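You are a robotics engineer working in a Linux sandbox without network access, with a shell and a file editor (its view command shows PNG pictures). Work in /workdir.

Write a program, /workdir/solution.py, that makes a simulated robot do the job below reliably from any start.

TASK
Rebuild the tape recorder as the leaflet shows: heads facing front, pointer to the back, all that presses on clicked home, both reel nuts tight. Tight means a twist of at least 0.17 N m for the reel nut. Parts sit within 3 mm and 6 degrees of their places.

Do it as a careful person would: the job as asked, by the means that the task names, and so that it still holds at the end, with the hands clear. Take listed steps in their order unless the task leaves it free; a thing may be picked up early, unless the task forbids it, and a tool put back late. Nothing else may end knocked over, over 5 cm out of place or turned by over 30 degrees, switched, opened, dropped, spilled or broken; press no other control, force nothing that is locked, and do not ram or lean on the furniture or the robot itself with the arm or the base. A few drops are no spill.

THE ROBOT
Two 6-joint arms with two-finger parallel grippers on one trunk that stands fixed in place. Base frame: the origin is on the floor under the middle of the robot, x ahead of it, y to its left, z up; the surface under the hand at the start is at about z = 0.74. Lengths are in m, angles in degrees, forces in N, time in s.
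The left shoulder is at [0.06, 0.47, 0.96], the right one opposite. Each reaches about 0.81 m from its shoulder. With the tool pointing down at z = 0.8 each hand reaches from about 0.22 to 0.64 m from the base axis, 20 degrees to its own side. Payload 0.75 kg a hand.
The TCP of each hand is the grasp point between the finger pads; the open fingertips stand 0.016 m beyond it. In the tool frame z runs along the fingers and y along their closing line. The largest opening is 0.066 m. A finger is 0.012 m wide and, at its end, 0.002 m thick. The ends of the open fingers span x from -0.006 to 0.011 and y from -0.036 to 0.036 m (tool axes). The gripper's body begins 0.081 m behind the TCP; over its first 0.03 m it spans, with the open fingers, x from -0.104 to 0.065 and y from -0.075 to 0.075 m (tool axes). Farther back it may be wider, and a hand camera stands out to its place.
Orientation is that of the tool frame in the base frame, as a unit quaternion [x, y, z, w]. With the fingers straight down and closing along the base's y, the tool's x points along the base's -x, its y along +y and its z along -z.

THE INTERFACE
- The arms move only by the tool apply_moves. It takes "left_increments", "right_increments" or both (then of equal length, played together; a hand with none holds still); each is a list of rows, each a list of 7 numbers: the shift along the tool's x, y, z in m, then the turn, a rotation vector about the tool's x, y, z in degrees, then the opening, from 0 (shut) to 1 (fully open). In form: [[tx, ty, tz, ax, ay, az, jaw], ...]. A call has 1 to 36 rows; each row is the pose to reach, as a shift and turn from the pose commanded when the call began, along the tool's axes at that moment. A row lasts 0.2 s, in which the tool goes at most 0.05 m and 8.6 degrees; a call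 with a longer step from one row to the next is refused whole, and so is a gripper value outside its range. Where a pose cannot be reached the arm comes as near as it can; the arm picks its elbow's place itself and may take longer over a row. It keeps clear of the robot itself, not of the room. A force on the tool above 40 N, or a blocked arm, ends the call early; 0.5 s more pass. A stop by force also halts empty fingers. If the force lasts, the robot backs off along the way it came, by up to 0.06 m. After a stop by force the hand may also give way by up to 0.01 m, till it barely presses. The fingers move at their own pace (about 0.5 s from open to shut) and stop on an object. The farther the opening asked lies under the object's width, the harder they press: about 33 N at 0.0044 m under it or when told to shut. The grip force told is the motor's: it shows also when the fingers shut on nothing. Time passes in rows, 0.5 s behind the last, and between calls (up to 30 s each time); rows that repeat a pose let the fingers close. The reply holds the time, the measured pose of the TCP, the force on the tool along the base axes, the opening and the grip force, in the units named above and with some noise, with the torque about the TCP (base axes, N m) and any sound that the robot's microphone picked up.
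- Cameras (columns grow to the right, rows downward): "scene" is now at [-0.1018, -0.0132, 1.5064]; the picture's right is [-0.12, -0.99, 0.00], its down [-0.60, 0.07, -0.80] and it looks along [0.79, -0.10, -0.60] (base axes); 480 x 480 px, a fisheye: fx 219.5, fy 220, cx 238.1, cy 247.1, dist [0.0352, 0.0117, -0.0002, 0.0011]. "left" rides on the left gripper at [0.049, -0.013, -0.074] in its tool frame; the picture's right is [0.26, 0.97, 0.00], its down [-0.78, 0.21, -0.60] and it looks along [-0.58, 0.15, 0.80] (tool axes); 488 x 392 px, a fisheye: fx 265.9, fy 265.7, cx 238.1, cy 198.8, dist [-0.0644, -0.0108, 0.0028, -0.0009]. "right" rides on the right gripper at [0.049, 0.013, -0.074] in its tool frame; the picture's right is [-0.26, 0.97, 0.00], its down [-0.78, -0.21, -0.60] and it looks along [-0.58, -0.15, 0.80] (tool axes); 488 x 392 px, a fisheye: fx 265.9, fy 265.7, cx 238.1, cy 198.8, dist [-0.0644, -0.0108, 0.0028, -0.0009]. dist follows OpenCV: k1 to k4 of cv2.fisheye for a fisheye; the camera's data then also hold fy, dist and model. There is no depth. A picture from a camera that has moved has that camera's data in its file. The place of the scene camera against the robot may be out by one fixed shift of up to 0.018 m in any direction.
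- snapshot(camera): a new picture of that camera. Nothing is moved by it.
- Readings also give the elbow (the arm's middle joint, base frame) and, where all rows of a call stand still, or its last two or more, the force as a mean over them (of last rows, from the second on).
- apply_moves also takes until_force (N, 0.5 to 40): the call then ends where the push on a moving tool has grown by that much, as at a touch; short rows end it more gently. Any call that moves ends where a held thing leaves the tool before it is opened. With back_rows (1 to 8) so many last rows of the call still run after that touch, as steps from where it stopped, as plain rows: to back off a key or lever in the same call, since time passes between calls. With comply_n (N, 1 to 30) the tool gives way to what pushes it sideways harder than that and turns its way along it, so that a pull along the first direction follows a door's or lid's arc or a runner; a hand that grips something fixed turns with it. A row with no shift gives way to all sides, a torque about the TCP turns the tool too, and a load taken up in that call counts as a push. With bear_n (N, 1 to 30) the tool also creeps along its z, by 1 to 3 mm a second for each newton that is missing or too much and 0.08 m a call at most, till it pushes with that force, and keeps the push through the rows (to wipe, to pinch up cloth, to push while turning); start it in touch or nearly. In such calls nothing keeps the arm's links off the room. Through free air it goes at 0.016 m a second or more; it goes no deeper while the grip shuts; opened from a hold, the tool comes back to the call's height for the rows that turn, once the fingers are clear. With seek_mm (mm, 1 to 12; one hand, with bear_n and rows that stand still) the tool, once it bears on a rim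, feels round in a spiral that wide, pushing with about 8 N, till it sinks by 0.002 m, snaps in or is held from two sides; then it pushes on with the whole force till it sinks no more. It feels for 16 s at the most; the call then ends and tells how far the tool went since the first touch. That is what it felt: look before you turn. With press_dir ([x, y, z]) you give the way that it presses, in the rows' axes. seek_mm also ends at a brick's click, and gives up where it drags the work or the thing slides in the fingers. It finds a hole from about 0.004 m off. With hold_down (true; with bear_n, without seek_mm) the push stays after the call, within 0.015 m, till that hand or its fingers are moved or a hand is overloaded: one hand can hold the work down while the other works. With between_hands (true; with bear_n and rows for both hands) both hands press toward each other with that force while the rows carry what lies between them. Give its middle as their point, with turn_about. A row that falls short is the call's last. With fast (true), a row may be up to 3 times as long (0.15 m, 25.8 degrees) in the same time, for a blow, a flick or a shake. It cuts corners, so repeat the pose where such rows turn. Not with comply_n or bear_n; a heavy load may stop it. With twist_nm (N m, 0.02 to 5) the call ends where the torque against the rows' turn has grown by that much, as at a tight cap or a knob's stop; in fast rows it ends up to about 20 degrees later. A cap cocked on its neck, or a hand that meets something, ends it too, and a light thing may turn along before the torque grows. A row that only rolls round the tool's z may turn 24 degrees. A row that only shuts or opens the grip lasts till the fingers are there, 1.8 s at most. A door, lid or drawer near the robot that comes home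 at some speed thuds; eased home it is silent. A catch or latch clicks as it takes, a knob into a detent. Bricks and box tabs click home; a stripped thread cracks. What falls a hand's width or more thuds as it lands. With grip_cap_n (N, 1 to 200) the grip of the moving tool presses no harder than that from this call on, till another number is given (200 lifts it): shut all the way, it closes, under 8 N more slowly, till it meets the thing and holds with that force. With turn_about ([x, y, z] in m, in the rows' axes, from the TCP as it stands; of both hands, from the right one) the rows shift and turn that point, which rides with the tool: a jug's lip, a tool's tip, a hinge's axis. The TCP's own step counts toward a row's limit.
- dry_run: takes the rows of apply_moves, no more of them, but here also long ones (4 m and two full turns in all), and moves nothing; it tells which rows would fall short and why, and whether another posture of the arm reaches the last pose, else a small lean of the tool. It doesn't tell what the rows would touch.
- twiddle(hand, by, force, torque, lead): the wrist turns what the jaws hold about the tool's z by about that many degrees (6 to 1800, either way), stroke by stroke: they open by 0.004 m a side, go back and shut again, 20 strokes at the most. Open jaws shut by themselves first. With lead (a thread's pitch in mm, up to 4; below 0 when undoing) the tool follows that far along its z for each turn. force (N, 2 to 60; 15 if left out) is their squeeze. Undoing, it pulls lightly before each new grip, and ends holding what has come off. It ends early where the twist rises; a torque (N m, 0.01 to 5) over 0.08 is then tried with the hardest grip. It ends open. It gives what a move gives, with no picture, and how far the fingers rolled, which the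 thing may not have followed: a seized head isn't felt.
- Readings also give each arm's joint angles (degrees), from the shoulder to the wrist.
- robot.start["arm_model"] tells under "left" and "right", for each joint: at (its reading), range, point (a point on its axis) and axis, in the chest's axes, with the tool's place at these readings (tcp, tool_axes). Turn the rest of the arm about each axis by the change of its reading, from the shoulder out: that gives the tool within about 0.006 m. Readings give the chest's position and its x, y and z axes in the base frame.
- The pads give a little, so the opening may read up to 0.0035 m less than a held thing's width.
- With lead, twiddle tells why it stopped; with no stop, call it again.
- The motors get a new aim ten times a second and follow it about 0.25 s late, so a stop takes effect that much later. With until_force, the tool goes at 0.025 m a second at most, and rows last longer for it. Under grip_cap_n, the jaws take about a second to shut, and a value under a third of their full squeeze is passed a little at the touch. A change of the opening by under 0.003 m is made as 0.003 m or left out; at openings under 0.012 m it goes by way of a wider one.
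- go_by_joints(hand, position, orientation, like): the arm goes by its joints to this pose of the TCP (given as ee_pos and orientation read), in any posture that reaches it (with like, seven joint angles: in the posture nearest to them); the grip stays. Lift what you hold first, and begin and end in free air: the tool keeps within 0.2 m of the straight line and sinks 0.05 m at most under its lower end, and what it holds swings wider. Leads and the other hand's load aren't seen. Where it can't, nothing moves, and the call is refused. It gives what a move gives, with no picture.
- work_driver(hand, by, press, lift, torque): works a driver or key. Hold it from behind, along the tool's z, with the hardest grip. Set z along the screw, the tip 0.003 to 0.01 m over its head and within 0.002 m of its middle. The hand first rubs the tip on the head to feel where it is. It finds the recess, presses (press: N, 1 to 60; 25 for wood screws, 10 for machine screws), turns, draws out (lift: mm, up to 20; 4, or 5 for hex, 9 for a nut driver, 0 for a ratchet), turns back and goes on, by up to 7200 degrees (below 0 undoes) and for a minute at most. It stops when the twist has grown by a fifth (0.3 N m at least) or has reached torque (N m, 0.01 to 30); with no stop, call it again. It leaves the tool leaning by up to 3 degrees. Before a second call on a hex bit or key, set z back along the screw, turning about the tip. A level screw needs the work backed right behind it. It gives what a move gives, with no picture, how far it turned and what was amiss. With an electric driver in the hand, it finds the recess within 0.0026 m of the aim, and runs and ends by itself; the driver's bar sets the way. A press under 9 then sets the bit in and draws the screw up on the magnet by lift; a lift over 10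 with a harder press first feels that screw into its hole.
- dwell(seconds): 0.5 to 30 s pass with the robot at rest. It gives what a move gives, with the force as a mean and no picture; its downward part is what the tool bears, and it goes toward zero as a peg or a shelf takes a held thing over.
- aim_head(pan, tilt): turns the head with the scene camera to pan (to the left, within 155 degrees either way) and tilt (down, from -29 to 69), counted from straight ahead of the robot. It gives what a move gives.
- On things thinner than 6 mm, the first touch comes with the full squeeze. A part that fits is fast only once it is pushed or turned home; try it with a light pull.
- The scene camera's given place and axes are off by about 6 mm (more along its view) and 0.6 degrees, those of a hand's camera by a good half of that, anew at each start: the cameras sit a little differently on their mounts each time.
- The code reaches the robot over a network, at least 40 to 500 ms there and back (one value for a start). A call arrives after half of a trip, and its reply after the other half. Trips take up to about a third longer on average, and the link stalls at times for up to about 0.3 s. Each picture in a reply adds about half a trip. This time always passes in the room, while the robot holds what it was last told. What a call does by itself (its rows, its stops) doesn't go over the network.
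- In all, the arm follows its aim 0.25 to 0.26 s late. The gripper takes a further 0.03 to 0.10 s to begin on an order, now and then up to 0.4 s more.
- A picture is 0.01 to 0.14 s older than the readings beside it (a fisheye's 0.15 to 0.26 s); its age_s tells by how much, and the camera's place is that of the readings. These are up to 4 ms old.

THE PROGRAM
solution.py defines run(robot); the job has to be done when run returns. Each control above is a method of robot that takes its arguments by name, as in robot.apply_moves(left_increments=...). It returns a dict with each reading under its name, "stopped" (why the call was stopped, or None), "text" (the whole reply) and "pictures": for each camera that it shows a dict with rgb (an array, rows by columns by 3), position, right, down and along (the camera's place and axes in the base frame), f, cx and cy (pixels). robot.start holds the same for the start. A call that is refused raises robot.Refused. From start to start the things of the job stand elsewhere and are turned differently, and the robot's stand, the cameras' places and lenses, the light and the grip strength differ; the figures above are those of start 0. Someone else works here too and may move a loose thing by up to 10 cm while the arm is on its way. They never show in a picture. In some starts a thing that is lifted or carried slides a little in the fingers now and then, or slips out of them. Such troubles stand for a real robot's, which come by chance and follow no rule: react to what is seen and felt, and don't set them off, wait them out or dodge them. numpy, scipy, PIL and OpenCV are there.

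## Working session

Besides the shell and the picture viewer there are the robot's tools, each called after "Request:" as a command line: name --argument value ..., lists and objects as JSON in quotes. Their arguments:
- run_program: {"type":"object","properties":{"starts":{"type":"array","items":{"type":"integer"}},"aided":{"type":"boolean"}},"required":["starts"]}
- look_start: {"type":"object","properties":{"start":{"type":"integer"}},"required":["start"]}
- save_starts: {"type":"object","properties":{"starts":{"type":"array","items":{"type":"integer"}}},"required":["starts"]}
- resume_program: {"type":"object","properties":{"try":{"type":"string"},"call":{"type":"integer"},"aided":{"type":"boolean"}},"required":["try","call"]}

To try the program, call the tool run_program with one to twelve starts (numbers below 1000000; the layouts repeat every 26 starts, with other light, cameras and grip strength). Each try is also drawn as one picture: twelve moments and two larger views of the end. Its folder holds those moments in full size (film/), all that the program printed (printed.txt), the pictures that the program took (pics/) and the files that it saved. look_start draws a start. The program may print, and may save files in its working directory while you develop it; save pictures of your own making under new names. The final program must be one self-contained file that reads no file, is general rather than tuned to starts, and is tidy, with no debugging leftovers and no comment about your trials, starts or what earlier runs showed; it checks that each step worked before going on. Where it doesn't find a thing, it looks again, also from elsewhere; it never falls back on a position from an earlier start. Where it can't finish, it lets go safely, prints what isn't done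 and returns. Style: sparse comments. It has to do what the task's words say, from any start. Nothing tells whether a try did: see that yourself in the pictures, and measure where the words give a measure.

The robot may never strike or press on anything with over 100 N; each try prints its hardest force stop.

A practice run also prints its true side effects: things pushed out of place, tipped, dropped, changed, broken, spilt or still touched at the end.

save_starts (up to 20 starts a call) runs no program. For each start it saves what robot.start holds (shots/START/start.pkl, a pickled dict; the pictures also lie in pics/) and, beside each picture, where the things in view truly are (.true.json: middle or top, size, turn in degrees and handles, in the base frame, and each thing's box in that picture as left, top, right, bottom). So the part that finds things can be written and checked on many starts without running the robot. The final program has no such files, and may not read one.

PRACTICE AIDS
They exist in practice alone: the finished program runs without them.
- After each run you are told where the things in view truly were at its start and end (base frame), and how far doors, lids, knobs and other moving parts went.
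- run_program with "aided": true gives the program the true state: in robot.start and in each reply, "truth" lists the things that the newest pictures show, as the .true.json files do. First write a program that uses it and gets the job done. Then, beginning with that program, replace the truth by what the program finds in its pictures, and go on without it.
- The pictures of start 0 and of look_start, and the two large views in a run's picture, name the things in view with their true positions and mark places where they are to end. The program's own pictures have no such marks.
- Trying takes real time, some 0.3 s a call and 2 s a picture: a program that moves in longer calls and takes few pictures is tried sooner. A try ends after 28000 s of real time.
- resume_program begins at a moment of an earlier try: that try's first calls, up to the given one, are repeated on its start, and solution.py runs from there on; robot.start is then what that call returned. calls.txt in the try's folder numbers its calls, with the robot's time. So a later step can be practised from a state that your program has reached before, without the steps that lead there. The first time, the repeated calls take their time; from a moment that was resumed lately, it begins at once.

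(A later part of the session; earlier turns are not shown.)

```bash
cd /workdir && cat src/work.py
```

```text
# ---------------------------------------------------------------- picking and fitting

SEEN = 0.42
SUNK, SHORT = 3.4 * MM, 6 * MM


def spin_play(kind):
    """How far a part may be turned from where it is thought to be; no play where a turn cannot be seen."""
    return 0.02 if kind in ROUND and kind != 'knob' else 3


class Hold:
    """A part in a hand; `grip` is the tool's pose in the part's frame."""

    def __init__(self, arm, part, grip):
        self.arm, self.part, self.grip = arm, part, grip

    @property
    def T(self):
        return self.arm.tool @ inv(self.grip)

    @property
    def outline(self):
        return outline_of(self.part.kind, self.grip)

    def tool(self, frame, height=0.0, offset=(0, 0)):
        """The tool pose that has the part over a frame."""
        return shifted(frame, [*offset, height]) @ self.grip

    def offset(self, frame):
        return self.T[:3, 3] - frame[:3, 3]

    def refit(self, view, others):
        """See how the part sits in the fingers; it may have slid."""
        play = np.linalg.inv(spring((1.5, 0.2, 1.5), (0.5, 1.2, 0.7), self.arm.tool[:3, :3]))
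        axis, lever = self.arm.tool[:3, 1], apply(self.T, MIDDLES[self.part.kind]) - apply(self.arm.tool, PAD)
        swing = np.r_[np.cross(axis, lever), axis] * np.linalg.norm(lever) / 0.012 * DEG
        play += np.outer(swing, swing)
        if self.part.kind == 'knob':
            play[3:, 3:] += np.outer(self.T[:3, 2], self.T[:3, 2]) * (2.5 * DEG) ** 2
        T, share = track(view, self.part.kind, self.T, np.linalg.inv(play), others)
        tell_refit(self, [(share, T)])  #D
        if share > SEEN:
            self.grip = inv(T) @ self.arm.tool


class Feel:
    """Where a part will drop onto its post, judged by where it has landed: lower on the chamfer round its hole."""

    places = np.stack(np.meshgrid(*[np.linspace(-4, 4, 33)] * 2), -1).reshape(-1, 2) * MM
    chamfers, levels = np.array([0.8, 1.4, 2.0, 2.7, 3.4])[:, None] * MM, np.linspace(-6, 6, 41) * MM

    def __init__(self):
        self.landings, self.weights = np.zeros((0, 3)), np.zeros(0)

    def add(self, landing):
        self.landings, self.weights = np.vstack([self.landings, landing]), np.r_[self.weights, 1]

    def age(self, shift):
        """A new picture has moved the map; what was felt before it counts less."""
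        self.landings, self.weights = self.landings + shift, self.weights * 0.6

    def judge(self):
        """The best place to try next, and the level of the post's top."""
        def prior(d, spread):
            return -3 * np.log1p((d / spread) ** 2 / 4)
        odds = prior(np.linalg.norm(self.places, axis=1), 1.0 * MM) + prior(self.levels, 1.2 * MM)[:, None, None] + 0 * self.chamfers
        for landing, weight in zip(self.landings, self.weights):
            r = np.linalg.norm(self.places - landing[:2], axis=1)
            miss = landing[2] - self.levels[:, None, None] + 0.9 * np.maximum(self.chamfers - r, 0)
            odds += weight * np.log((np.exp(-0.5 * (miss / (0.35 * MM)) ** 2) + 0.03) * (1 - 0.9 * np.exp(-0.5 * (r / (0.5 * MM)) ** 2)))
        belief = np.exp(odds - odds.max())
        chance = ndimage.gaussian_filter(belief.sum((0, 1)).reshape(33, 33), 2.5, mode='constant')
        return self.places[chance.argmax()], np.average(self.levels, weights=belief.sum((1, 2)))


class Fitter(Cell):
    """Takes the parts to their seats."""

    def __init__(self, robot):
        super().__init__(robot)
        self.hold, self.dice = None, np.random.default_rng(0)

    def whim(self, troubles):
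        """Random costs, so that a plan that has failed is not simply made again."""
        return lambda shape: self.dice.random(shape) * 0.4 * troubles

    def surroundings(self, part):
        return [(BENCH, np.eye(4))] + self.things(part)

    def check_hold(self):
        """Look at the part in the fingers; gives how far that has moved the hand's known place."""
        hold, before = self.hold, self.hold.arm.tool
        hold.refit(self.look(hold.arm, hold), self.surroundings(hold.part))
        return apply(hold.arm.tool, PAD) - apply(before, PAD)

    def reach_round(self, arm, grasp, opening):
        """Lower the fingers round a part."""
        above = shifted(grasp, Z * 0.018)
        arm.go(above, jaw=min(opening / JAW, 1), rest=2)
        arm.settle(above, 0.0012, 2)
        tell(arm, 'above %s' % (gap(above, arm.tool)[:3] / MM))  #D
        if gap(above, arm.tool)[2] > 0.008:
            raise Trouble('the %s hand is held up on its way down' % arm.name)
        arm.go(grasp, 0.008, free=False)
        if arm.miss(grasp) < 0.006:
            arm.settle(grasp, 0.0015, 2, free=False)
            arm.settle(grasp, 0.0025, 2, free=False)

    def take(self, arm, grasp, width, kind):
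        tell(arm, 'at the grasp %s' % (gap(grasp, arm.tool)[:3] / MM))  #D
        if arm.miss(grasp) > 0.0045:
            raise Trouble('the fingers did not get round the %s' % kind)
        arm.grip(0)
        if not -0.005 < arm.opening - width < 0.003:
            tell(arm, 'shut')  #D
            raise Trouble('the fingers did not get hold of the %s' % kind)

    def pick(self, part, arm, grasp, width, slack):
        grip, part.inspected = inv(part.T) @ grasp, False
        self.travel(arm, shifted(grasp, Z * 0.035))
        play, spin = 0.02 if part.level else 1.0, spin_play(part.kind) if abs(part.T[2, 2]) > 0.9 else 3
        T, share = track(self.look(arm), part.kind, part.T, spring((1.5, 1.5, 0.2 + 0.3 * play), (play, play, spin)), self.surroundings(part))
        tell_part('sighted %.2f %s' % (share, gap(part.T, T) / U6), part.kind, T)  #D
        # A shiny part shows few edges; one that has been found here again is taken to be there.
        if share < (SEEN - 0.12 if self.strikes(part.middle) else SEEN):
            raise Trouble('the %s is not where it was' % part.kind)
        part.put(T)
        grasp = T @ grip
        self.reach_round(arm, grasp, width + slack)
        self.take(arm, grasp, width, part.kind)
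        arm.width = arm.opening
        d = gap(pose(PAD), inv(grasp) @ arm.tool @ pose(PAD)) * [1, 0, 1, 0, 1, 0]
        self.hold = Hold(arm, part, grip @ nudged(pose(PAD), d) @ pose(-PAD))
        arm.go(shifted(arm.tool, Z * 0.016), 0.006, free=False, rest=0)
        self.rise(arm, 0.016)
        self.check_hold()

    def rise(self, arm, height, **options):
        path = arm.line(shifted(arm.tool, Z * height), 0.01)
        path = path[path[:, 2] > JOINT_LOW[2] - 2 * DEG]
        if len(path):
            arm.follow(path, **options)

    def withdraw(self, arm):
        """Open the fingers a little and draw them straight up."""
        arm.follow([arm.q], free=False)
        if arm.jaw == 0:
            arm.grip(arm.opening + DROP_GAP)
        arm.go(shifted(arm.tool, Z * 0.02), 0.007, free=False, rest=0)
        self.rise(arm, 0.015)

    def let_go(self):
        hold, self.hold = self.hold, None
        hold.part.put(hold.T)
        hold.arm.width = 0.0
        self.withdraw(hold.arm)

    def set_down(self, frame):
        hold, arm = self.hold, self.hold.arm
        self.travel(arm, hold.tool(frame, 0.02), hold)
        self.check_hold()
        arm.settle(hold.tool(frame, 0.007), 0.0015, 3)
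        for depth in (0.001, 0.003):
            if hold.offset(frame)[2] > 0.001:
                arm.go(hold.tool(frame, -depth), 0.004, free=False, rest=2)
        tell(arm, 'set down %s' % (hold.offset(frame) / MM))  #D
        if np.linalg.norm(hold.offset(frame)) > 0.007:
            raise Trouble('the %s does not come down on the bench' % hold.part.kind)
        self.let_go()

    def dip(self, top, aim, level):
        """Lower the held part onto the top of its post at one place; gives where it lands."""
        hold, arm = self.hold, self.hold.arm
        high, low = max(level, 0) + 0.003, min(level, 0) - 0.0055
        way = [(high, hold.offset(top)[:2]), (high, aim)] + [(z, aim) for z in high + (low - high) * np.array([0.06, 0.24, 0.47, 0.7, 1])]
        arm.follow(arm.through([hold.tool(top, z, p) for z, p in way]), free=False)
        tell(arm, 'peck %s aim %s level %.1f landed %s' % (hold.part.kind, aim / MM, level / MM, hold.offset(top) / MM))  #D
        return hold.offset(top)

    def peck(self, top, feel, wobble):
        """Dip the part here and there, turned a little this way and that, until it sinks onto its post."""
        hold, lag = self.hold, np.zeros(2)
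        for _ in range(9):
            (aim, level), turned = feel.judge(), top @ pose(R=about_z(self.dice.normal() * wobble))
            landed = self.dip(turned, aim - lag, level)
            if -SUNK < landed[2] - level < -0.0014:
                hold.arm.go(hold.tool(turned, level - 0.008, landed[:2]), 0.003, push=-Z * 4, free=False)
                landed = hold.offset(top)
                tell(hold.arm, '  deeper %s' % (landed / MM))  #D
            if landed[2] < level - SUNK:
                return True
            feel.add(landed)
            lag += 0.3 * (landed[:2] - aim)
        return False

    def push(self, arm, goal, forces):
        """Push down ever harder until something clicks or the hand slides off."""
        for force in forces:
            astray = np.linalg.norm(gap(goal, arm.tool)[:2]) > 0.004
            if arm.clicked or astray or not arm.go(goal, push=-Z * force, free=False, rest=2):
                break
            tell(arm, 'push %d %s' % (force, gap(goal, arm.tool)[:3] / MM))  #D

    def sink(self, frame, entry, clicks, feel):
        """Take a part that has found its post down to its seat; tells whether it is far enough on to be let go."""
        hold, arm = self.hold, self.hold.arm
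        axis, level = hold.offset(frame)[:2], feel.judge()[1]
        arm.go(hold.tool(frame, min(level, 0) - 0.001, axis), 0.005, free=False)
        tell(arm, 'down %s' % (hold.offset(frame) / MM))  #D
        keyed_out = hold.part.kind == 'knob' and hold.offset(frame)[2] - level > 0.0035
        if clicks and not keyed_out:
            self.push(arm, hold.tool(frame, min(level, 0) - 0.002, axis), (8, 13, 18))
        for _ in range(6 * (entry > 0.02)):
            height = hold.offset(frame)[2]
            if not 0.0025 < height - level < entry - 0.006:
                break
            aside = axis + self.dice.normal(size=2) * 0.0008
            way = [(height + 0.002, axis), (height + 0.002, aside)] + [(z, aside) for z in np.linspace(height, max(height - 0.008, -0.003), 3)]
            arm.follow(arm.through([hold.tool(frame, z, p) for z, p in way]), free=False)
            tell(arm, 'wiggle %s' % (hold.offset(frame) / MM))  #D
        if arm.clicked:
            return True
        if clicks:
            feel.age(self.check_hold())
            level = feel.judge()[1]
        feel.add(hold.offset(frame) - Z * entry)
        if hold.offset(frame)[2] - level > min(entry - SUNK, max(0.003, entry - 0.01)):
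            return False
        if entry < SHORT:
            self.check_hold()
            tell(arm, 'seen %s' % (hold.offset(frame) / MM))  #D
        return np.linalg.norm(hold.offset(frame)[:2]) < (0.0026 if entry < SHORT else 0.007)

    def engage(self, frame, entry, clicks):
        """Bring the held part from above its post down onto it."""
        hold, arm, feel, top = self.hold, self.hold.arm, Feel(), shifted(frame, Z * entry)
        for attempt in range(4):
            feel.age(self.check_hold())
            tell_part('over', hold.part.kind, hold.T)  #D
            arm.settle(hold.tool(top, 0.004), 0.001, 3)
            sunk = False
            if entry < SHORT:
                # So short a drop can only be told from the level of the top, felt beside the hole.
                landed = self.dip(top, 0.004 * arm.tool[:2, 1], 0.0)
                sunk = landed[2] < -SUNK
                if not sunk:
                    feel.add(landed)
            if (sunk or self.peck(top, feel, attempt * 0.0005 / RADII[hold.part.kind])) and self.sink(frame, entry, clicks, feel):
                return
            arm.go(hold.tool(top, 0.008, hold.offset(top)[:2]), 0.005, free=False)
            if hold.offset(top)[2] < -0.002:
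                tell(arm, 'CAUGHT %s' % (hold.offset(top) / MM))  #D
                return
            arm.settle(hold.tool(top, 0.012), 0.001, 3)
        raise Trouble('the %s does not go onto its post' % hold.part.kind)

    def start_thread(self, frame):
        """Give the nut a first turn, so that it stays on when the fingers open."""
        hold, arm = self.hold, self.hold.arm
        tools = np.array([hold.tool(frame @ pose(R=about_z(-a * DEG)), -0.001, hold.offset(frame)[:2]) for a in range(6, 31, 6)])
        tools = tools[:np.cumprod(arm.reaches(tools, 2 * DEG)).sum()]
        if len(tools):
            arm.follow(arm.through(tools), free=False, push=-Z * 2)
        tell(arm, 'started %d %s' % (len(tools), hold.offset(frame) / MM))  #D

    def thumb(self, part, forces, opening=0.0):
        """Press a part down with the fingertips; gives the arm that did it."""
        top = apply(part.T, MIDDLES[part.kind] * [1, 1, 2])
        tips = [4.3 * MM, 0, 0.016] - np.outer(np.sign(FACINGS[:, 2, 0].round(2)) * 4.9 * MM, X)
        tools, relief = touching(top, tips), self.relief()
        lean = (np.arccos(-tools[:, 2, 2].clip(-1, 1)) / (35 * DEG)) ** 2
        cost = np.array([posture_cost(arm, tools) + room_cost(relief, raised(tools, 0.001), opening) + lean + 0.5 * arm.parked
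                         + 0.3 * np.nan_to_num(np.abs(arm.joints(tools) - arm.q)).max(1) for arm in self.arms])
        if not np.isfinite(cost.min()):
            raise Trouble('no hand can press on the %s' % part.kind)
        a, k = np.unravel_index(cost.argmin(), cost.shape)
        arm, tool = self.arms[a], tools[k]
        self.travel(arm, shifted(tool, Z * 0.025))
        self.look(arm)
        arm.clicked = False
        arm.go(shifted(tool, Z * 0.02), jaw=opening / JAW, rest=3)
        arm.settle(shifted(tool, Z * 0.005), 0.001, 3)
        self.push(arm, tool, forces)
        arm.follow([arm.q], free=False)
        self.rise(arm, 0.03, free=False)
        return arm

    def height_on(self, arm, part, frame, entry):
        """How high above its seat a part is seen on its post."""
        arm.grip(JAW)
        view, taken = self.look(arm), []
        for _ in range(4):
            if view:
                play = spring((1.2, 1.2, 1.2), (0.6, 0.6, spin_play(part.kind)))
                fits = [track(view, part.kind, shifted(frame, Z * h), play, self.surroundings(part)) for h in np.arange(0, entry - 0.002, 0.006)]
                shares = [share - 0.02 * bool(i) - (np.linalg.norm(gap(frame, T)[:2]) > 0.003) for i, (T, share) in enumerate(fits)]
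                tell_part('on post %s %s' % (np.array(shares) * 100, gap(frame, fits[np.argmax(shares)][0]) / U6), part.kind, fits[np.argmax(shares)][0])  #D
                if max(shares) > SEEN:
                    return gap(frame, fits[np.argmax(shares)][0])[2]
                taken.append(view)
            view = self.look_at(frame[:3, 3], 0.165, taken)
        raise Trouble('the %s is not on its post' % part.kind)

    def mount(self, frame, entry, clicks):
        """Put the held part on its seat and make sure that it is home."""
        hold, arm, part = self.hold, self.hold.arm, self.hold.part
        self.travel(arm, hold.tool(frame, entry + 0.012), hold)
        arm.clicked = False
        try:
            self.engage(frame, entry, clicks)
            if part.kind == 'nut':
                self.start_thread(frame)
        except Slip as slip:
            print('Looking where it went: %s.' % slip)
        self.let_go()
        for presses in range(3):
            if clicks and arm.clicked:
                if part.kind in HEADS and not presses:
                    # A head may click while it still leans.
                    part.put(frame)
                    with suppress(*MISHAPS):
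                        self.thumb(part, (6, 17))
                break
            height = self.height_on(arm, part, frame, entry)
            part.put(shifted(frame, Z * height))
            if height < 0.003 and (presses == 2 or not clicks):
                break
            if presses == 2:
                part.inspected = True
                raise Trouble('the %s does not go home' % part.kind)
            arm = self.thumb(part, (6, 14, 20, 25)) if clicks else self.thumb(part, (6,), min(RADII[part.kind], 0.024))
        part.put(frame)
        after_mount(self, arm, part)  #D

    def put_aside(self):
        """Leave the held part on a free spot, the way up that it is held or was found."""
        hold = self.hold
        kind, relief = hold.part.kind, self.relief(hold.part)
        ways = [(S @ T)[:3, :3] for T in (hold.T, hold.part.T) for S in spins(24)]
        spots = [p for p in free_spots(kind, relief, self.between) if p[2] < 0.001]
        frames = [resting(kind, R, p[2] / MM, p, Z) for p in spots for R in ways]
        frames = np.array([frame for frame in frames if has_room(kind, frame, relief)]).reshape(-1, 4, 4)
        cost = handling(hold.arm, raised(frames, 0.002), hold.grip[None], np.array([hold.arm.opening]), relief, DROP_GAP)[:, 0]
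        if not np.isfinite(cost).any():
            raise Trouble('there is no place for the %s' % kind)
        self.set_down(frames[(cost - frames[:, 2, 2] + self.whim(2)(cost.shape)).argmin()])

    def recover(self):
        """Get the hands empty and off the work."""
        for _ in range(3):
            if self.hold and self.hold.arm.width:
                with suppress(*MISHAPS):
                    self.put_aside()
        if self.hold:
            hold, self.hold = self.hold, None
            relief = self.relief(hold.part)
            if hold.arm.width:
                with suppress(*MISHAPS):
                    hold.arm.go(shifted(hold.arm.tool, -Z * relief.room(hold.arm.tool, hold.outline, 0)), 0.005, free=False)
            hold.arm.width = 0.0
            hold.part.put(pose([*hold.T[:2, 3], relief.height(hold.T[:3, 3], 0)]))
        relief = self.relief()
        for arm in self.arms:
            if arm.jaw == 0 or relief.room(arm.tool, HAND_POINTS, 1) < 0.01:
                with suppress(*MISHAPS):
                    self.withdraw(arm)

    def fit(self, kind, seats, entry, clicks):
        """Bring one part of this kind to one of the seats; gives the part."""
        troubles = 0
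        for move in range(16):
            place, whim = None, self.whim(max(troubles, move - 3))
            try:
                part = self.choose(kind)
                place = part.middle
                arm, grasp, release, width, final, slack = plan_move(self.arms, part, seats, self.relief(), self.between, whim)
                frame = release @ inv(grasp) @ part.T
                self.pick(part, arm, grasp, width, slack)
                place = None
                if final:
                    self.mount(frame, entry * MM, clicks)
                    self.loose.remove(part)
                    self.fitted.append(part)
                    return part
                self.set_down(frame)
            except MISHAPS as trouble:
                print('Trying again: %s.' % trouble)
                troubles += 1
                self.letdowns += [] if place is None else [place]
                self.upset.add(kind)
                self.recover()
        raise Lost('the %s could not be fitted' % kind)

    def rake(self, part, goal):
        """Draw a part along the back of the deck with the cover that is in the hand."""
        hold, arm = self.hold, self.hold.arm
        cost, frames = best_raking(arm, hold.grip, part, goal, self.relief(part))
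        print('   rake cost %.1f goal %.0f' % (cost, goal / MM), frames is not None and (describe(frames[0] @ hold.grip), describe(frames[-1] @ hold.grip)))  #D
        if not np.isfinite(cost):
            raise Trouble('the cover does not reach behind the deck')
        self.travel(arm, hold.tool(frames[0], 0.025), hold)
        self.check_hold()
        arm.settle(hold.tool(frames[0], 0.012), 0.0015, 3)
        arm.go(hold.tool(frames[0], 0.002), 0.005)
        self.loose.remove(part)
        self.last_seen[part.kind] = part.middle
        for leg in np.array_split(frames[1:], int(abs(frames[-1, 1, 3] - frames[0, 1, 3]) / 0.07) + 1):
            self.check_hold()
            tell_part('raking', 'cover', hold.T); tell_part('  target', part.kind, part.T)  #D
            arm.follow(arm.through([hold.tool(frame) for frame in leg]))
            tell(arm, 'leg miss %s' % (gap(leg[-1], hold.T) / U6))  #D
        arm.go(shifted(arm.tool, Z * 0.03 - Y * arm.side * 0.006), 0.008)
        self.put_aside()
        line = np.linspace([0.16, goal, 0], part.middle, 3)
        self.take_stock(self.views(line, 0.2), line[:1])

    def bring_rake(self, part, whim):
        """Rake a part out, or first lay the cover where a suitable hand can take it by one end."""
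        cover, relief = self.choose('cover'), self.relief(part)
        frames = np.concatenate([cover.T @ spins(2), layovers('cover', free_spots('cover', relief, self.between), relief)[0]])
        goals = [rake_goal(self.arms, part, arm.side, relief) for arm in self.arms]
        cost = np.array([handling(arm, frames, RAKE_GRIPS, np.full(len(RAKE_GRIPS), RAKE_WIDTH), relief, PICK_GAP) + after
                         + [best_raking(arm, grip, part, goal, relief)[0] for grip in RAKE_GRIPS]
                         for arm, (goal, after) in zip(self.arms, goals)]) + whim((2, 1, len(RAKE_GRIPS)))
        cost[:, 2:] += 2 * REGRIP_COST
        print('   rake goals', goals, 'cost here', cost[:, :2].min(1).ravel(), 'elsewhere', cost[:, 2:].min(1).ravel())  #D
        if not np.isfinite(cost).any():
            raise Trouble('the %s cannot be raked out' % part.kind)
        a, k, g = np.unravel_index(cost.argmin(), cost.shape)
        if k < 2:
            cover.put(frames[k])
            self.pick(cover, self.arms[a], frames[k] @ RAKE_GRIPS[g], RAKE_WIDTH, PICK_GAP)
            return self.rake(part, goals[a][0])
        seats = frames[cost.min((0, 2)) < cost.min() + 0.7]
        arm, grasp, release, width, _, slack = plan_move(self.arms, cover, seats, self.relief(), self.between, whim)
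        frame = release @ inv(grasp) @ cover.T
        self.pick(cover, arm, grasp, width, slack)
        self.set_down(frame)

    def fetch(self):
        """Get out what lies behind the deck beyond the reach of the fingers, while the cover is still loose."""
        troubles = 0
        for _ in range(16):
            parts = [part for part in self.loose if part.kind != 'cover' and stranded(self.arms, part, self.surroundings(part))]
            if not parts or troubles > 5:
                return
            part = max(parts, key=lambda p: abs(p.middle[1]))
            print('===== fetch', part.kind, part.middle / MM, part.inspected); DEV.keep(self)  #D
            try:
                if part.inspected:
                    self.bring_rake(part, self.whim(troubles))
                else:
                    self.inspect(part)
            except MISHAPS as trouble:
                print('Trying again: %s.' % trouble)
                troubles += 1
                self.upset.add('cover')
                self.recover()

    def nut_height(self, arm, nut):
        """The height at which a nut is seen, or else believed to be."""
        T, share = track(self.look(arm), 'nut', nut.T, spring((0.7, 0.7, 1.0), (0.5, 0.5, 0.02)), self.surroundings(nut))
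        tell_part('nut seen %.2f dz %.1f' % (share, (T[2, 3] - nut.T[2, 3]) / MM), 'nut', T)  #D
        return (T if share > SEEN else nut.T)[2, 3]

    def screw(self, nut, bottom, troubles):
        """Turn a nut down its thread, stroke by stroke, until it has resisted three times running."""
        arm, grip, span = best_stroke(self.arms, nut.T, self.relief(), self.whim(troubles))
        width = HOLDS['nut'][0][2] * MM

        def tool(turned=0.0, height=0.0):
            return shifted(nut.T, Z * height) @ pose(R=about_z(-turned)) @ grip

        def swing(goal, height=0.0, **options):
            now = -gap(tool(), arm.tool)[5]
            angles = np.linspace(now, goal, int(abs(goal - now) / (7.5 * DEG)) + 2)[1:]
            return arm.follow(arm.through([tool(a, height) for a in angles]), **options)

        self.travel(arm, tool(0, 0.03))
        self.look(arm)
        self.reach_round(arm, tool(), width + 0.009)
        stops, total = 0, 0.0
        for stroke in range(1, int(22 * np.pi / span)):
            arm.settle(tool(), 0.002, 2)
            arm.settle(tool(), 0.003, 3)
            self.take(arm, tool(), width, 'nut')
            down = nut.T[2, 3] < bottom + 0.002
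            if down and (stops > 2 or total > 17 * np.pi):
                swing(min(span, 35 * DEG), free=False)
                tell(arm, 'FIRM %s torque %s' % (gap(tool(), arm.tool) / U6, arm.torque * 100))  #D
                return self.withdraw(arm)
            if stops > 3:
                raise Trouble('the nut binds on its thread')
            swing(span, -0.0005, free=False, twist_nm=0.2)
            stops, turned = (stops + 1) * bool(arm.reply['stopped']), -gap(tool(), arm.tool)[5]
            tell(arm, 'stroke %d turned %.0f off %s torque %s' % (stroke, turned / DEG, gap(tool(turned), arm.tool) / U6, arm.torque * 100))  #D
            total += turned
            arm.grip(width + 0.009)
            swing(0.0)
            height = nut.T[2, 3] - PITCH * turned / (2 * np.pi)
            if stops or stroke % 6 == 0:
                height += 0.5 * (self.nut_height(arm, nut) - height)
            nut.T[2, 3] = np.clip(height, bottom, bottom + THREAD)
        raise Trouble('the nut does not get tight')

    def tighten(self, nut):
        bottom = nut.T[2, 3] - THREAD
        for troubles in range(5):
            try:
                return self.screw(nut, bottom, troubles)
            except MISHAPS as trouble:
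                print('Trying again: %s.' % trouble)
                self.recover()
        raise Lost('a nut could not be tightened')

    def do_step(self, kind, seats, entry, clicks):
        while seats:
            print('=====', kind); DEV.keep(self)  #D
            part = self.fit(kind, seats, entry, clicks)
            seats = [seat for seat in seats if np.linalg.norm(seat[:2, 3] - part.T[:2, 3]) > 0.01]
            if kind == 'nut':
                self.tighten(part)
            self.wanted.remove(kind)
            print('Fitted: %s.' % kind)

    def clear_off(self):
        if self.hold:
            self.recover()
        for arm in 2 * self.arms:
            with suppress(*MISHAPS):
                self.park(arm)
```

```bash
cd /workdir && grep -v '^ *$' runs/022_start366/out.txt | cut -c1-210 | grep -i -E '=====|trying|STRANDED|AFTER|PICKED|rake|raking|set down|plan|target' | head -50
```

```text
STRANDED ['platform']
===== fetch platform [ 179.7 -173.1   -5.4] False
===== fetch platform [ 179.7 -173.1   -5.4] True
   rake goals [(np.float64(0.27), np.float64(8.184360850587842)), (np.float64(-0.2430515446001397), np.float64(2.2262553542885204))] cost here [inf inf inf inf inf inf inf inf] elsewhere [ inf  inf  inf  inf  9
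   plan cover cost 8.3 left rest w 37 [-151  156    8] hd 86 lean -30 -> [10 15 76] hd 90 lean -29 cramped
64 t180 l set down [ 0.6 -1.5  1.5] F [-13.   9.   2.] open 37.1 
===== fetch platform [ 179.7 -173.1   -5.4] True
    self.bring_rake(part, self.whim(troubles))
  File "solution.py", line 2227, in bring_rake
```

```bash
cd /workdir && grep -v '^ *$' runs/022_start375/out.txt | cut -c1-210 | tail -42 | head -28; grep -E '=====|Trying|STRANDED|AFTER|PICKED|rake' runs/022_start375/out.txt | cut -c1-200
```

```text
145 t396 r set down [-0.1  0.8  0. ] F [-1. -1.  4.] open 37.1 
151 t413 r travel miss [ 2.5 -1.1  3.9 -0.3 -0.6  0.2] F [-7. -1.  2.] open 66.0 
152 look r sup 0.92 corr [-2.6 -2.3 -0.3 -0.3 -0.4  0.2]
153 t416 r travel miss [-0.7  0.5  1.9 -0.1  0.1 -0.2] F [-13.  -5.   1.] open 66.0 
154 look r sup 0.64 corr [-0.5 -0.2  0.1  0.2 -0.1 -0.4]
155 t418 r travel miss [-0.7  1.8 -0.5  0.1  0.2 -0.1] F [-15.  -6.   0.] open 66.0 
156 look r sup 0.60 corr [ 0.2  0.4  0.1 -0.1  0.2 -0.2]
      found 3352 lead 1341 pinch roller at [ 152.8 -310.9   -4.7] yaw -2 tilt 0 TRUE off [0.7 0.9 0.4] yaw 35 tilt 0
AFTER [('cover', array([-100.1, -189.2,    7.7])), ('pinch roller', array([ 152.8, -310.9,   -4.7]))]
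157 t440 r travel miss [-0.3  0.4 -0.2  0.2  0.1  0.4] F [14.  4. -4.] open 66.0 
158 look r sup 0.89 corr [ 0.5  0.2 -0.   0.  -0.1  0.4]
159 t442 r travel miss [ 0.9  1.8  1.8 -0.2 -0.5  0.1] F [-6.  1.  3.] open 66.0 
160 look r sup 0.92 corr [ 0.1  0.   0.2  0.1 -0.  -0. ]
      found 5527 lead 1870 pinch roller at [ 153.3 -310.3   -4.7] yaw -2 tilt 0 TRUE off [0.2 0.3 0.4] yaw 35 tilt 0
   plan pinch roller cost 1.9 right SEAT w 26 [ 153 -310   -5] hd -174 lean -24 -> [-68 -80  87] hd 180 lean -25 
162 t467 r travel miss [ 0.8 -2.1  0.8  0.5  0.  -0.2] F [-5. -2.  1.] open 66.0 
163 look r sup 0.00 corr [0. 0. 0. 0. 0. 0.]
      sighted 0.78 [-0.3 -1.2  0.1  0.  -0.   0. ] pinch roller at [ 153.  -311.5   -4.6] yaw -2 tilt 0 TRUE off [0.5 1.5 0.3] yaw 35 tilt 0
166 t470 r above [-1.4  0.  -2. ] F [-12.  -5.   1.] open 37.1 
167 t472 r at the grasp [0.4 0.8 0.6] F [-13.  -6.   4.] open 37.1 
171 look r sup 0.55 corr [ 1.6  0.2 -0.5  0.2  0.4  1. ]
      refit 0.73 [-0.7 -0.3 -0.5 -0.3  0.9 -0.3]
172 t477 r TRAVEL CUT [263.1   0.  -27.5  -0.2   0.3 106.7] F [ 9.  2. -2.] open 24.3 | stops so far: 1, the hardest at 40 N / stopped in row 4 (right hand): the force on the tool passed its limit at 40 N (the 
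Traceback (most recent call last):
  File "solution.py", line 2521, in run
    _run(DEV)
    ~~~~^^^^^
  File "solution.py", line 2427, in run
STRANDED ['pinch roller']
===== fetch pinch roller [ 168.7 -214.8   -4.7] False
===== fetch pinch roller [ 168.5 -214.3   -4.7] True
   rake goals [(np.float64(0.25), np.float64(7.4606471868379005)), (np.float64(-0.304339248482089), np.float64(2.642999971119175))] cost here [inf inf inf inf inf inf inf inf] elsewhere [ inf  inf  in
===== fetch pinch roller [ 168.5 -214.3   -4.7] True
   rake goals [(np.float64(0.25), np.float64(7.470260323254947)), (np.float64(-0.304339248482089), np.float64(2.690775225481161))] cost here [inf inf inf inf inf inf inf inf] elsewhere [ inf  inf  inf
===== fetch pinch roller [ 168.5 -214.3   -4.7] True
   rake goals [(np.float64(0.25), np.float64(7.470260323254947)), (np.float64(-0.304339248482089), np.float64(2.694402678453993))] cost here [ inf  inf  inf  inf  6.1  6.2  7.  10.8] elsewhere [ inf  
   rake cost 1.7 goal -304 ('[ 158 -196  107] hd 68 lean +56', '[ 140 -306  107] hd 68 lean +56')
AFTER [('cover', array([-100.1, -189.2,    7.7])), ('pinch roller', array([ 152.8, -310.9,   -4.7]))]
```

```bash
cd /workdir && cat src/grips.py
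```

```text
# ---------------------------------------------------------------- choosing grips

# Where the fingers can take each kind: heading (degrees), middle and width (mm).
HOLDS = {
    **dict.fromkeys(HEADS, [(a, (-1.2, 0, 10.5), 15.4) for a in (0, 180)] + [(a, (-3, 0, 10.5), 18.2) for a in (90, 270)]),
    'cover': [(a, (0, 0, 7.5), 37.4) for a in (90, 270)], 'pinch roller': [(0, (0, 0, 7), 26)],
    'guide roller': [(0, (0, 0, 7), 19.5)], 'cap': [(0, (0, 0, 6), 14.7)], 'knob': [(0, (0, 0, 9.5), 22)],
    'platform': [(0, (0, 0, 6.5), 52.2)], 'nut': [(0, (0, 0, 9), 24.4)],
    **{kind: [(a + b, (*ring(0, 0, 2.5, 0, 1, a * DEG)[0, :2], 6), width) for a in (0, 120, 240) for b in (0, 180)]
       for kind, width in zip(REELS, (56, 43.8))}}
ROUND = [kind for kind in HOLDS if len(HOLDS[kind]) == 1]
PICK_GAP, DROP_GAP = 0.011, 0.007
REGRIP_COST = 2.0


def spins(n, first=0.0):
    return np.array([pose(R=about_z(first + 2 * np.pi * i / n)) for i in range(n)])


def grips_of(kind, cramped):
    """Tool poses in the part's frame, the widths that they hold and their cost; off-centre ones too if cramped."""
    holds = [(about_z(a * DEG), middle, width, 0) for a, middle, width in HOLDS[kind]]
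    if RADII[kind] < 0.025:
        low, high = POINTS[kind][:, 2].min() / MM, POINTS[kind][:, 2].max() / MM
        holds.append((turn(X * np.pi / 2), (0, 0, (low + high) / 2), high - low, 1.0))
    offsets = [(0, 0, 0)] + cramped * [(x, 0, z) for x, z in ((0, 3), (3.5, 0), (-3.5, 0), (3.5, 3), (-3.5, 3))]
    if kind == 'cover' and cramped:
        # Fingers that lean across it keep clear of the deck, but may tip it over.
        holds = [(R @ turn(X * a * DEG), (0, y, 7.8), width, (a / 6) ** 2 + abs(y) / 25)
                 for R, _, width, _ in holds for a in (0, 6, -6, 11, -11) for y in (0, 35, -35)]
        offsets = offsets[:1]
    leans = [facing(0, a * DEG) for a in range(-180, 180, 5)]
    table = [(pose(np.array(middle) * MM - R @ L @ (PAD + np.array(d) * MM), R @ L), width * MM, cost + 0.25 * np.linalg.norm(d))
             for R, middle, width, cost in holds for d in offsets for L in leans]
    return [np.array(column) for column in zip(*table)]


def outline_of(kind, grip):
    """Points along the edges of a held part, in the tool's frame."""
    ends = np.vstack([s.points[s.ends] for s in BULKS[kind]])
    points = ends[:, 0] + (ends[:, 1] - ends[:, 0]) * np.linspace(0, 1, 9)[:, None, None]
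    return apply(inv(grip), points.reshape(-1, 3))


def handling(arm, frames, grips, widths, relief, slack):
    """The cost of holding a part at each of these poses by each grip."""
    upward = frames[:, None, 2:3, :3] @ grips[:, :3, :3]
    i, j = np.nonzero((upward[..., 0, 2] < -0.15) & (np.abs(upward[..., 0, 1]) < 0.65))
    tools = frames[i] @ grips[j]
    cost = posture_cost(arm, tools) + (np.arccos(-tools[:, 2, 2].clip(-1, 1)) / (45 * DEG)) ** 2 + 8 * tools[:, 2, 1] ** 2
    cost += 1.5 * (1 + tools[:, 2, :3] @ arm.gaze) ** 2
    for width in np.unique(widths):
        live = np.isfinite(cost) & (widths[j] == width)
        cost[live] += room_cost(relief, tools[live], min(width + slack, JAW))
    table = np.full(upward.shape[:2], np.inf)
    table[i, j] = cost
    return table


def free_spots(kind, relief, between):
    """Level places where a part can be put down; `between` is the y that both arms reach equally."""
    grid = np.stack(np.meshgrid(np.arange(-0.17, 0.125, 0.01), np.arange(-0.36, 0.365, 0.01), [0]), -1).reshape(-1, 3)
    around = grid[:, None] + np.vstack([ring(0, 0, r, 0, 24) for r in np.linspace(0, min(RADII[kind], 0.027) + 0.012, 8)])
    heights = relief.height(around, 1)
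    grid[:, 2] = heights.max(1)
    grid = grid[np.ptp(heights, axis=1) < 0.0002]
    wishes = [(-0.155, between + d, 0) for d in (0, 0.07, -0.07)]
    wishes += [(x, s * y, 0) for x, y in ((-0.13, 0.22), (-0.02, 0.21), (-0.12, 0.32)) for s in (1, -1)]
    if kind in HEADS:
        wishes += [(x, y, DECK * MM) for x, y in ((-0.09, 0.06), (-0.09, -0.045), (0.005, 0.118), (0.005, -0.118))]
    if kind == 'cover':
        wishes += [(x, y, DECK * MM) for x, y in ((0, 0), (0.01, 0.02), (0.01, -0.02))]
    spots = []
    for wish in wishes:
        level = grid[np.abs(grid[:, 2] - wish[2]) < 0.0002]
        if len(level):
            spots.append(level[np.linalg.norm(level - wish, axis=1).argmin()])
    return np.unique(spots, axis=0)


def has_room(kind, frame, relief):
    """Whether a large part, put on a free spot, lies flat with nothing else under it."""
    if RADII[kind] < 0.03:
        return True
    rim = outline_of(kind, np.eye(4))[::3]
    sole = np.vstack([rim * [k, k, 0] for k in (0.3, 0.55, 0.8, 1.08)])
    return abs(frame[2, 2]) > 0.9 and np.ptp(relief.height(apply(frame, sole), 1)) < 0.0002


def layovers(kind, spots, relief):
    """Poses in which a part can be left, as groups of equivalent frames."""
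    if kind in HEADS:
        ways = [[S[:3, :3] @ turn(X * a * DEG)] for a in (90, -90, 180) for S in spins(24)]
    elif kind not in ROUND:
        ways = [[S[:3, :3]] for S in spins(24)]
    else:
        ways = [spins(24)[:, :3, :3]]
        ways += [S[:3, :3] @ about_y(np.pi / 2) @ spins(4)[:, :3, :3] for S in spins(12)]
        ways += [ways[0] @ about_y(np.pi)] * (kind not in SYMMETRIC)
    groups = [[resting(kind, R, p[2] / MM, p, Z) for R in way] for p in spots for way in ways]
    groups = [g for g in groups if has_room(kind, g[0], relief)]
    return np.array([T for g in groups for T in g]).reshape(-1, 4, 4), np.cumsum([0] + [len(g) for g in groups])[:-1]


def unoriented(kind, frames):
    """The knob has to stand before its pointer can be read."""
    return (kind == 'knob') & (frames[..., 2, 2] < 0.99)


def best_stroke(arms, frame, relief, whim):
    """The arm, the first grip and the angle of a long and easy clockwise turn of the nut at this frame."""
    grips, widths, extra = grips_of('nut', False)
    steep = (extra == 0) & (grips[:, 2, 2] < -0.5)
    grips, turns, strokes = grips[steep], spins(36)[::-1], []
    for arm in arms:
        cost = handling(arm, frame @ turns, grips, widths[steep], relief, 0.008) + whim((1, len(grips)))
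        q = np.nan_to_num(arm.joints((frame @ turns)[:, None] @ grips))
        worst, onward = cost, np.where(np.abs(q - np.roll(q, 1, 0)).max(2) < 30 * DEG, cost, np.inf)
        for n in range(1, 13):
            worst = np.maximum(worst, np.roll(onward, -n, 0))
            i, g = np.unravel_index(worst.argmin(), worst.shape)
            strokes.append((np.log(n) - 0.35 * worst[i, g], arm, turns[i] @ grips[g], n * 10 * DEG))
    merit, *stroke = max(strokes, key=lambda s: s[0])
    if not np.isfinite(merit):
        raise Trouble('no hand can turn the nut')
    print('   stroke', stroke[0].name, describe(frame @ stroke[1]), 'span', stroke[2] / DEG, 'merit %.2f' % merit)  #D
    return stroke


def plan_move(arms, part, seats, relief, between, whim, cramped=False):
    """The next pick and place toward one of the seats: arm, grasp, release, width, and whether it ends seated."""
    kind, T = part.kind, part.T
    grips, widths, extra = grips_of(kind, cramped)
    turns = spins(24, np.arctan2(T[2, 1], T[2, 0])) if kind in ROUND else spins(1)
    here = T @ turns
    ends = turns if kind == 'knob' else spins(1 if kind in HEADS else 2 if kind == 'cover' else 24)
    there = np.concatenate([seat @ ends for seat in seats])
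    start = np.array([handling(arm, here, grips, widths, relief, DROP_GAP if cramped else PICK_GAP) for arm in arms]) + extra
    start += whim((2, 1, len(grips)))
    used = (extra < 0.8) | np.isfinite(start).any((0, 1))
    grips, widths, extra, start = grips[used], widths[used], extra[used], start[..., used]
    goal = np.array([handling(arm, there, grips, widths, relief, DROP_GAP) for arm in arms]) + 2 * extra
    if kind == 'nut':
        # It gets its first turn before it is let go.
        goal = np.maximum(goal, np.roll(goal.reshape(-1, len(ends), len(grips)), 2, 1).reshape(goal.shape))
    goal += whim((2, 1, len(grips))) + 1.5 * (1 + grips[:, 2, 2])
    direct = start + (goal if kind == 'knob' else goal.min(1, keepdims=True))
    a, k, g = np.unravel_index(direct.argmin(), direct.shape)
    cost = np.inf if unoriented(kind, T) else direct.min()
    move = arms[a], here[k] @ grips[g], there[k if kind == 'knob' else goal[a, :, g].argmin()] @ grips[g], widths[g], True
    if cost > REGRIP_COST + goal.min() + start.min():
        frames, first = layovers(kind, free_spots(kind, relief, between), relief)
        if len(first):
            each = np.array([handling(arm, frames, grips, widths, relief, PICK_GAP) for arm in arms])
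            rest = np.minimum.reduceat(each, first, axis=1) + whim((1, len(first), 1))
            onward = goal.min(1, keepdims=True) + np.where(unoriented(kind, frames[first]), np.inf, 0)[:, None]
            for _ in range(3):
                value = REGRIP_COST + (rest + onward + extra).min((0, 2))
                onward = np.minimum(onward, (rest + value[:, None]).min(1, keepdims=True))
            total = start.min(1)[:, None] + rest + value[:, None]
            if total.min() < cost:
                cost = total.min()
                a, n, g = np.unravel_index(total.argmin(), total.shape)
                frame = frames[first[n] + each[a, first[n]:np.r_[first, len(frames)][n + 1], g].argmin()]
                move = arms[a], here[start[a, :, g].argmin()] @ grips[g], frame @ grips[g], widths[g], False
    if np.isfinite(cost):
        print('   plan %s cost %.1f %s %s w %.0f' % (kind, cost, move[0].name, 'SEAT' if move[4] else 'rest', move[3] / MM), describe(move[1]), '->', describe(move[2]), 'cramped' * cramped)  #D
        roomy = np.isfinite(room_cost(relief, move[1][None], min(move[3] + PICK_GAP, JAW))[0])
        return (*move, PICK_GAP if roomy else DROP_GAP)
    if cramped:
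        raise Trouble('no hand can take the %s to its place' % kind)
    return plan_move(arms, part, seats, relief, between, whim, True)


# The head cover, held by one end, reaches down behind the deck where the fingers do not.
RAKE_GRIPS = np.array([pose(np.array([0, -53, 7.5]) * MM - R @ PAD, R)
                       for R in (facing(np.sign(a) * np.pi / 2, a * DEG) for a in (-45, -40, 45, 50))])
RAKE_END = np.array([(x, 62, z) for x in (-18.7, 18.7) for z in (15, 0)]) * MM
RAKE_WIDTH = HOLDS['cover'][0][2] * MM
HARD_GRASP = 4.5


def grasp_cost(arms, kind, T, relief):
    grips, widths, extra = grips_of(kind, False)
    frames = T @ spins(24, np.arctan2(T[2, 1], T[2, 0])) if kind in ROUND else T[None]
    return min((handling(arm, frames, grips, widths, relief, PICK_GAP) + extra).min() for arm in arms)


def stranded(arms, part, others):
    """Whether a part lies so far behind the deck that the fingers will hardly get at it, or not after a slight push."""
    p = part.middle
    if p[0] < BACK * MM or abs(p[1]) > 0.26:
        return False
    steps = STEPS[:[step[0] for step in STEPS].index(part.kind) + 1]
    relief = Relief(others + [(BULKS[kind], seat) for kind, seats, _, _ in steps for seat in seats])
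    pushed = shifted(part.T, [0.003, -0.005 * np.sign(p[1]), 0])
    return any(grasp_cost(arms, part.kind, T, relief) > HARD_GRASP for T in (part.T, pushed))


def best_raking(arm, grip, part, goal, relief):
    """The cost and the cover's poses of a stroke that draws a part to the nearest edge and along it to y = goal."""
    edge, floor = (MAT[1], TABLE) if part.middle[0] > (MAT[1] + 4) * MM else (BACK, 0)
    outline, best = outline_of('cover', grip), (np.inf, None)
    for heading, lean, roll in product(range(45, 81, 5), range(0, 21, 5), (0, 8)):
        out = about_z(-arm.side * heading * DEG)[:, 0]
        R = facing(-arm.side * heading * DEG, lean * DEG) @ turn(-arm.side * roll * DEG * X) @ np.eye(3)[[2, 0, 1]]
        corners = RAKE_END @ R.T
        inmost = (edge + 4) * MM - corners[:, 0].min()
        first = part.middle + out * (RADII[part.kind] + 0.012) - corners[::2].mean(0)
        first[0], first[2] = max(first[0], inmost), (floor + 3.5) * MM - corners[:, 2].min()
        length = arm.side * (goal - first[1] - corners[::2, 1].mean()) - RADII[part.kind]
        ahead = np.arange(0, max(length, 0.02) + 0.01, 0.01)
        frames = np.array([pose([max(first[0] - d * out[0] / abs(out[1]), inmost), first[1] + arm.side * d, first[2]], R) for d in ahead])
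        cost = posture_cost(arm, frames @ grip).max() + ((90 - heading) / 30) ** 2 + (lean / 20) ** 2 + (roll / 11) ** 2
        if cost < best[0] and relief.room(frames @ grip, outline, 0).min() > 0.002:
            best = min(best, (cost + room_cost(relief, frames @ grip, RAKE_WIDTH).max(), frames), key=lambda b: b[0])
    return best


def rake_goal(arms, part, side, relief):
    """The nearest y on this side where the part would be easy to take, and what taking it there would cost."""
    places = [np.array([MAT[1] * MM + RADII[part.kind], side * y, 0]) for y in max(0.18, side * part.middle[1] + 0.04) + np.arange(5) * 0.02]
    costs = [grasp_cost(arms, part.kind, resting(part.kind, np.eye(3), TABLE, p, Z), relief)
             + 15 * abs(p[1] - part.middle[1]) for p in places]
    return places[np.argmin(costs)][1] + side * 0.01, min(costs)
```

```bash
cd /workdir && grep -v '^ *$' runs/022_start366/out.txt | cut -c1-230 | sed -n '/===== fetch/,$p' | grep -v -E 'look [lr] sup|travel miss' | head -60
```

```text
===== fetch platform [ 179.7 -173.1   -5.4] False
===== fetch platform [ 179.7 -173.1   -5.4] True
      found 37343 lead 37343 cover at [-153.   121.3    7.6] yaw -3 tilt 0 TRUE off [ 0.5  0.7 -0.9] yaw 177 tilt 0
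   rake goals [(np.float64(0.27), np.float64(8.184360850587842)), (np.float64(-0.2430515446001397), np.float64(2.2262553542885204))] cost here [inf inf inf inf inf inf inf inf] elsewhere [ inf  inf  inf  inf  9.4  9.1 10.2 10.8]
   plan cover cost 8.3 left rest w 37 [-151  156    8] hd 86 lean -30 -> [10 15 76] hd 90 lean -29 cramped
      sighted 0.90 [-0.   0.9  0.4  0.  -0.  -0. ] cover at [-153.   122.2    8. ] yaw -3 tilt 0 TRUE off [ 0.5 -0.2 -1.3] yaw 177 tilt 0
53 t162 l above [-0.2  0.6 -0.2] F [-2.  1. -2.] open 47.9 
54 t163 l at the grasp [0.3 0.6 0.9] F [-5.  3.  4.] open 47.9 
      refit 0.87 [1.9 0.7 0.7 0.5 3.8 0.8]
      refit 0.85 [-0.1  0.1  0.3 -0.1 -0.5  0.1]
64 t180 l set down [ 0.6 -1.5  1.5] F [-13.   9.   2.] open 37.1 
===== fetch platform [ 179.7 -173.1   -5.4] True
      found 33427 lead 33427 cover at [ 10.7 -20.   75.6] yaw -1 tilt 0 TRUE off [-0.2 -0.  -1. ] yaw 179 tilt 0
      found 26066 lead 26066 cover at [ 10.7 -20.   75.6] yaw -1 tilt 0 TRUE off [-0.2 -0.  -1. ] yaw 179 tilt 0
      found 18766 lead 18766 cover at [ 10.4 -19.9  75.6] yaw -1 tilt 0 TRUE off [ 0.1 -0.1 -1. ] yaw 179 tilt 0
      found 26315 lead 26315 cover at [ 10.7 -20.   75.6] yaw -1 tilt 0 TRUE off [-0.2  0.  -1. ] yaw 179 tilt 0
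      found 25244 lead 25244 cover at [ 10.7 -20.1  75.6] yaw -1 tilt 0 TRUE off [-0.2  0.1 -1. ] yaw 179 tilt 0
Traceback (most recent call last):
  File "solution.py", line 2521, in run
    _run(DEV)
    ~~~~^^^^^
  File "solution.py", line 2420, in run
    cell.fetch()
    ~~~~~~~~~~^^
  File "solution.py", line 2259, in fetch
    self.bring_rake(part, self.whim(troubles))
    ~~~~~~~~~~~~~~~^^^^^^^^^^^^^^^^^^^^^^^^^^^
  File "solution.py", line 2227, in bring_rake
    cover, relief = self.choose('cover'), self.relief(part)
                    ~~~~~~~~~~~^^^^^^^^^
  File "solution.py", line 1804, in choose
    self.inspect(part)
    ~~~~~~~~~~~~^^^^^^
  File "solution.py", line 1760, in inspect
    views += self.views([p] * 2, 0.165, views, part.T[:3, 2] if end_on else None)
             ~~~~~~~~~~^^^^^^^^^^^^^^^^^^^^^^^^^^^^^^^^^^^^^^^^^^^^^^^^^^^^^^^^^^
  File "solution.py", line 1722, in views
    views += filter(None, [self.look_at(p, distance, near, axis)])
                           ~~~~~~~~~~~~^^^^^^^^^^^^^^^^^^^^^^^^^
  File "solution.py", line 1709, in look_at
    self.travel(arm, tool)
    ~~~~~~~~~~~^^^^^^^^^^^
  File "solution.py", line 1674, in travel
    self.move(arm, goal, hold)
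    ~~~~~~~~~^^^^^^^^^^^^^^^^^
  File "solution.py", line 1655, in move
    if arm.follow(route(arm, goal, relief, outline, step), jaw):
       ~~~~~~~~~~^^^^^^^^^^^^^^^^^^^^^^^^^^^^^^^^^^^^^^^^^^^^^^
  File "solution.py", line 612, in follow
    done = self.send(aims, [self.jaw if jaw is None else jaw] * len(aims), **options)
  File "solution.py", line 582, in send
    self.read(self.robot.apply_moves(**{self.name + '_increments': np.round(rows, 6).tolist()}, **options))
              ~~~~~~~~~~~~~~~~~~~~~~^^^^^^^^^^^^^^^^^^^^^^^^^^^^^^^^^^^^^^^^^^^^^^^^^^^^^^^^^^^^^^^^^^^^^^
  File "solution.py", line 2507, in call
    if res.get('t', 0) > globals().get('T_LIMIT', 3000): raise _TimeUp()
                                                         ^^^^^^^^^^^^^^^
<run_path>._TimeUp
```

```bash
cd /workdir && grep 'TRAVEL CUT' runs/022_start375/out.txt | cut -c1-600; tail -8 runs/022_start375/calls.txt | cut -c1-300; cat t_23.py | head -40
```

```text
172 t477 r TRAVEL CUT [263.1   0.  -27.5  -0.2   0.3 106.7] F [ 9.  2. -2.] open 24.3 | stops so far: 1, the hardest at 40 N / stopped in row 4 (right hand): the force on the tool passed its limit at 40 N (the readings are from after the stop); the commanded pose is now the measured one
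165 469.4 s apply_moves
166 470.4 s apply_moves
167 471.8 s apply_moves
168 472.8 s apply_moves
169 474.0 s apply_moves
170 475.2 s apply_moves
171 475.3 s snapshot
172 476.9 s apply_moves
from lib import *
import sys
run,start=int(sys.argv[1]),int(sys.argv[2]); want=[int(a) for a in sys.argv[3:]]
ims=[]
for v in noted((run,start)):
    if v.n in want:
        im=(255*(u8(v)/255.)**.7).astype(np.uint8)[::-1,::-1].copy(); cv2.putText(im,'%d sup %.2f'%(v.n,v.info['support']),(5,20),0,.6,(0,255,0),2); ims.append(im)
while len(ims)%3: ims.append(ims[0]*0)
from PIL import Image
Image.fromarray(np.vstack([np.hstack(ims[i:i+3]) for i in range(0,len(ims),3)])).save('v/a.png')
```

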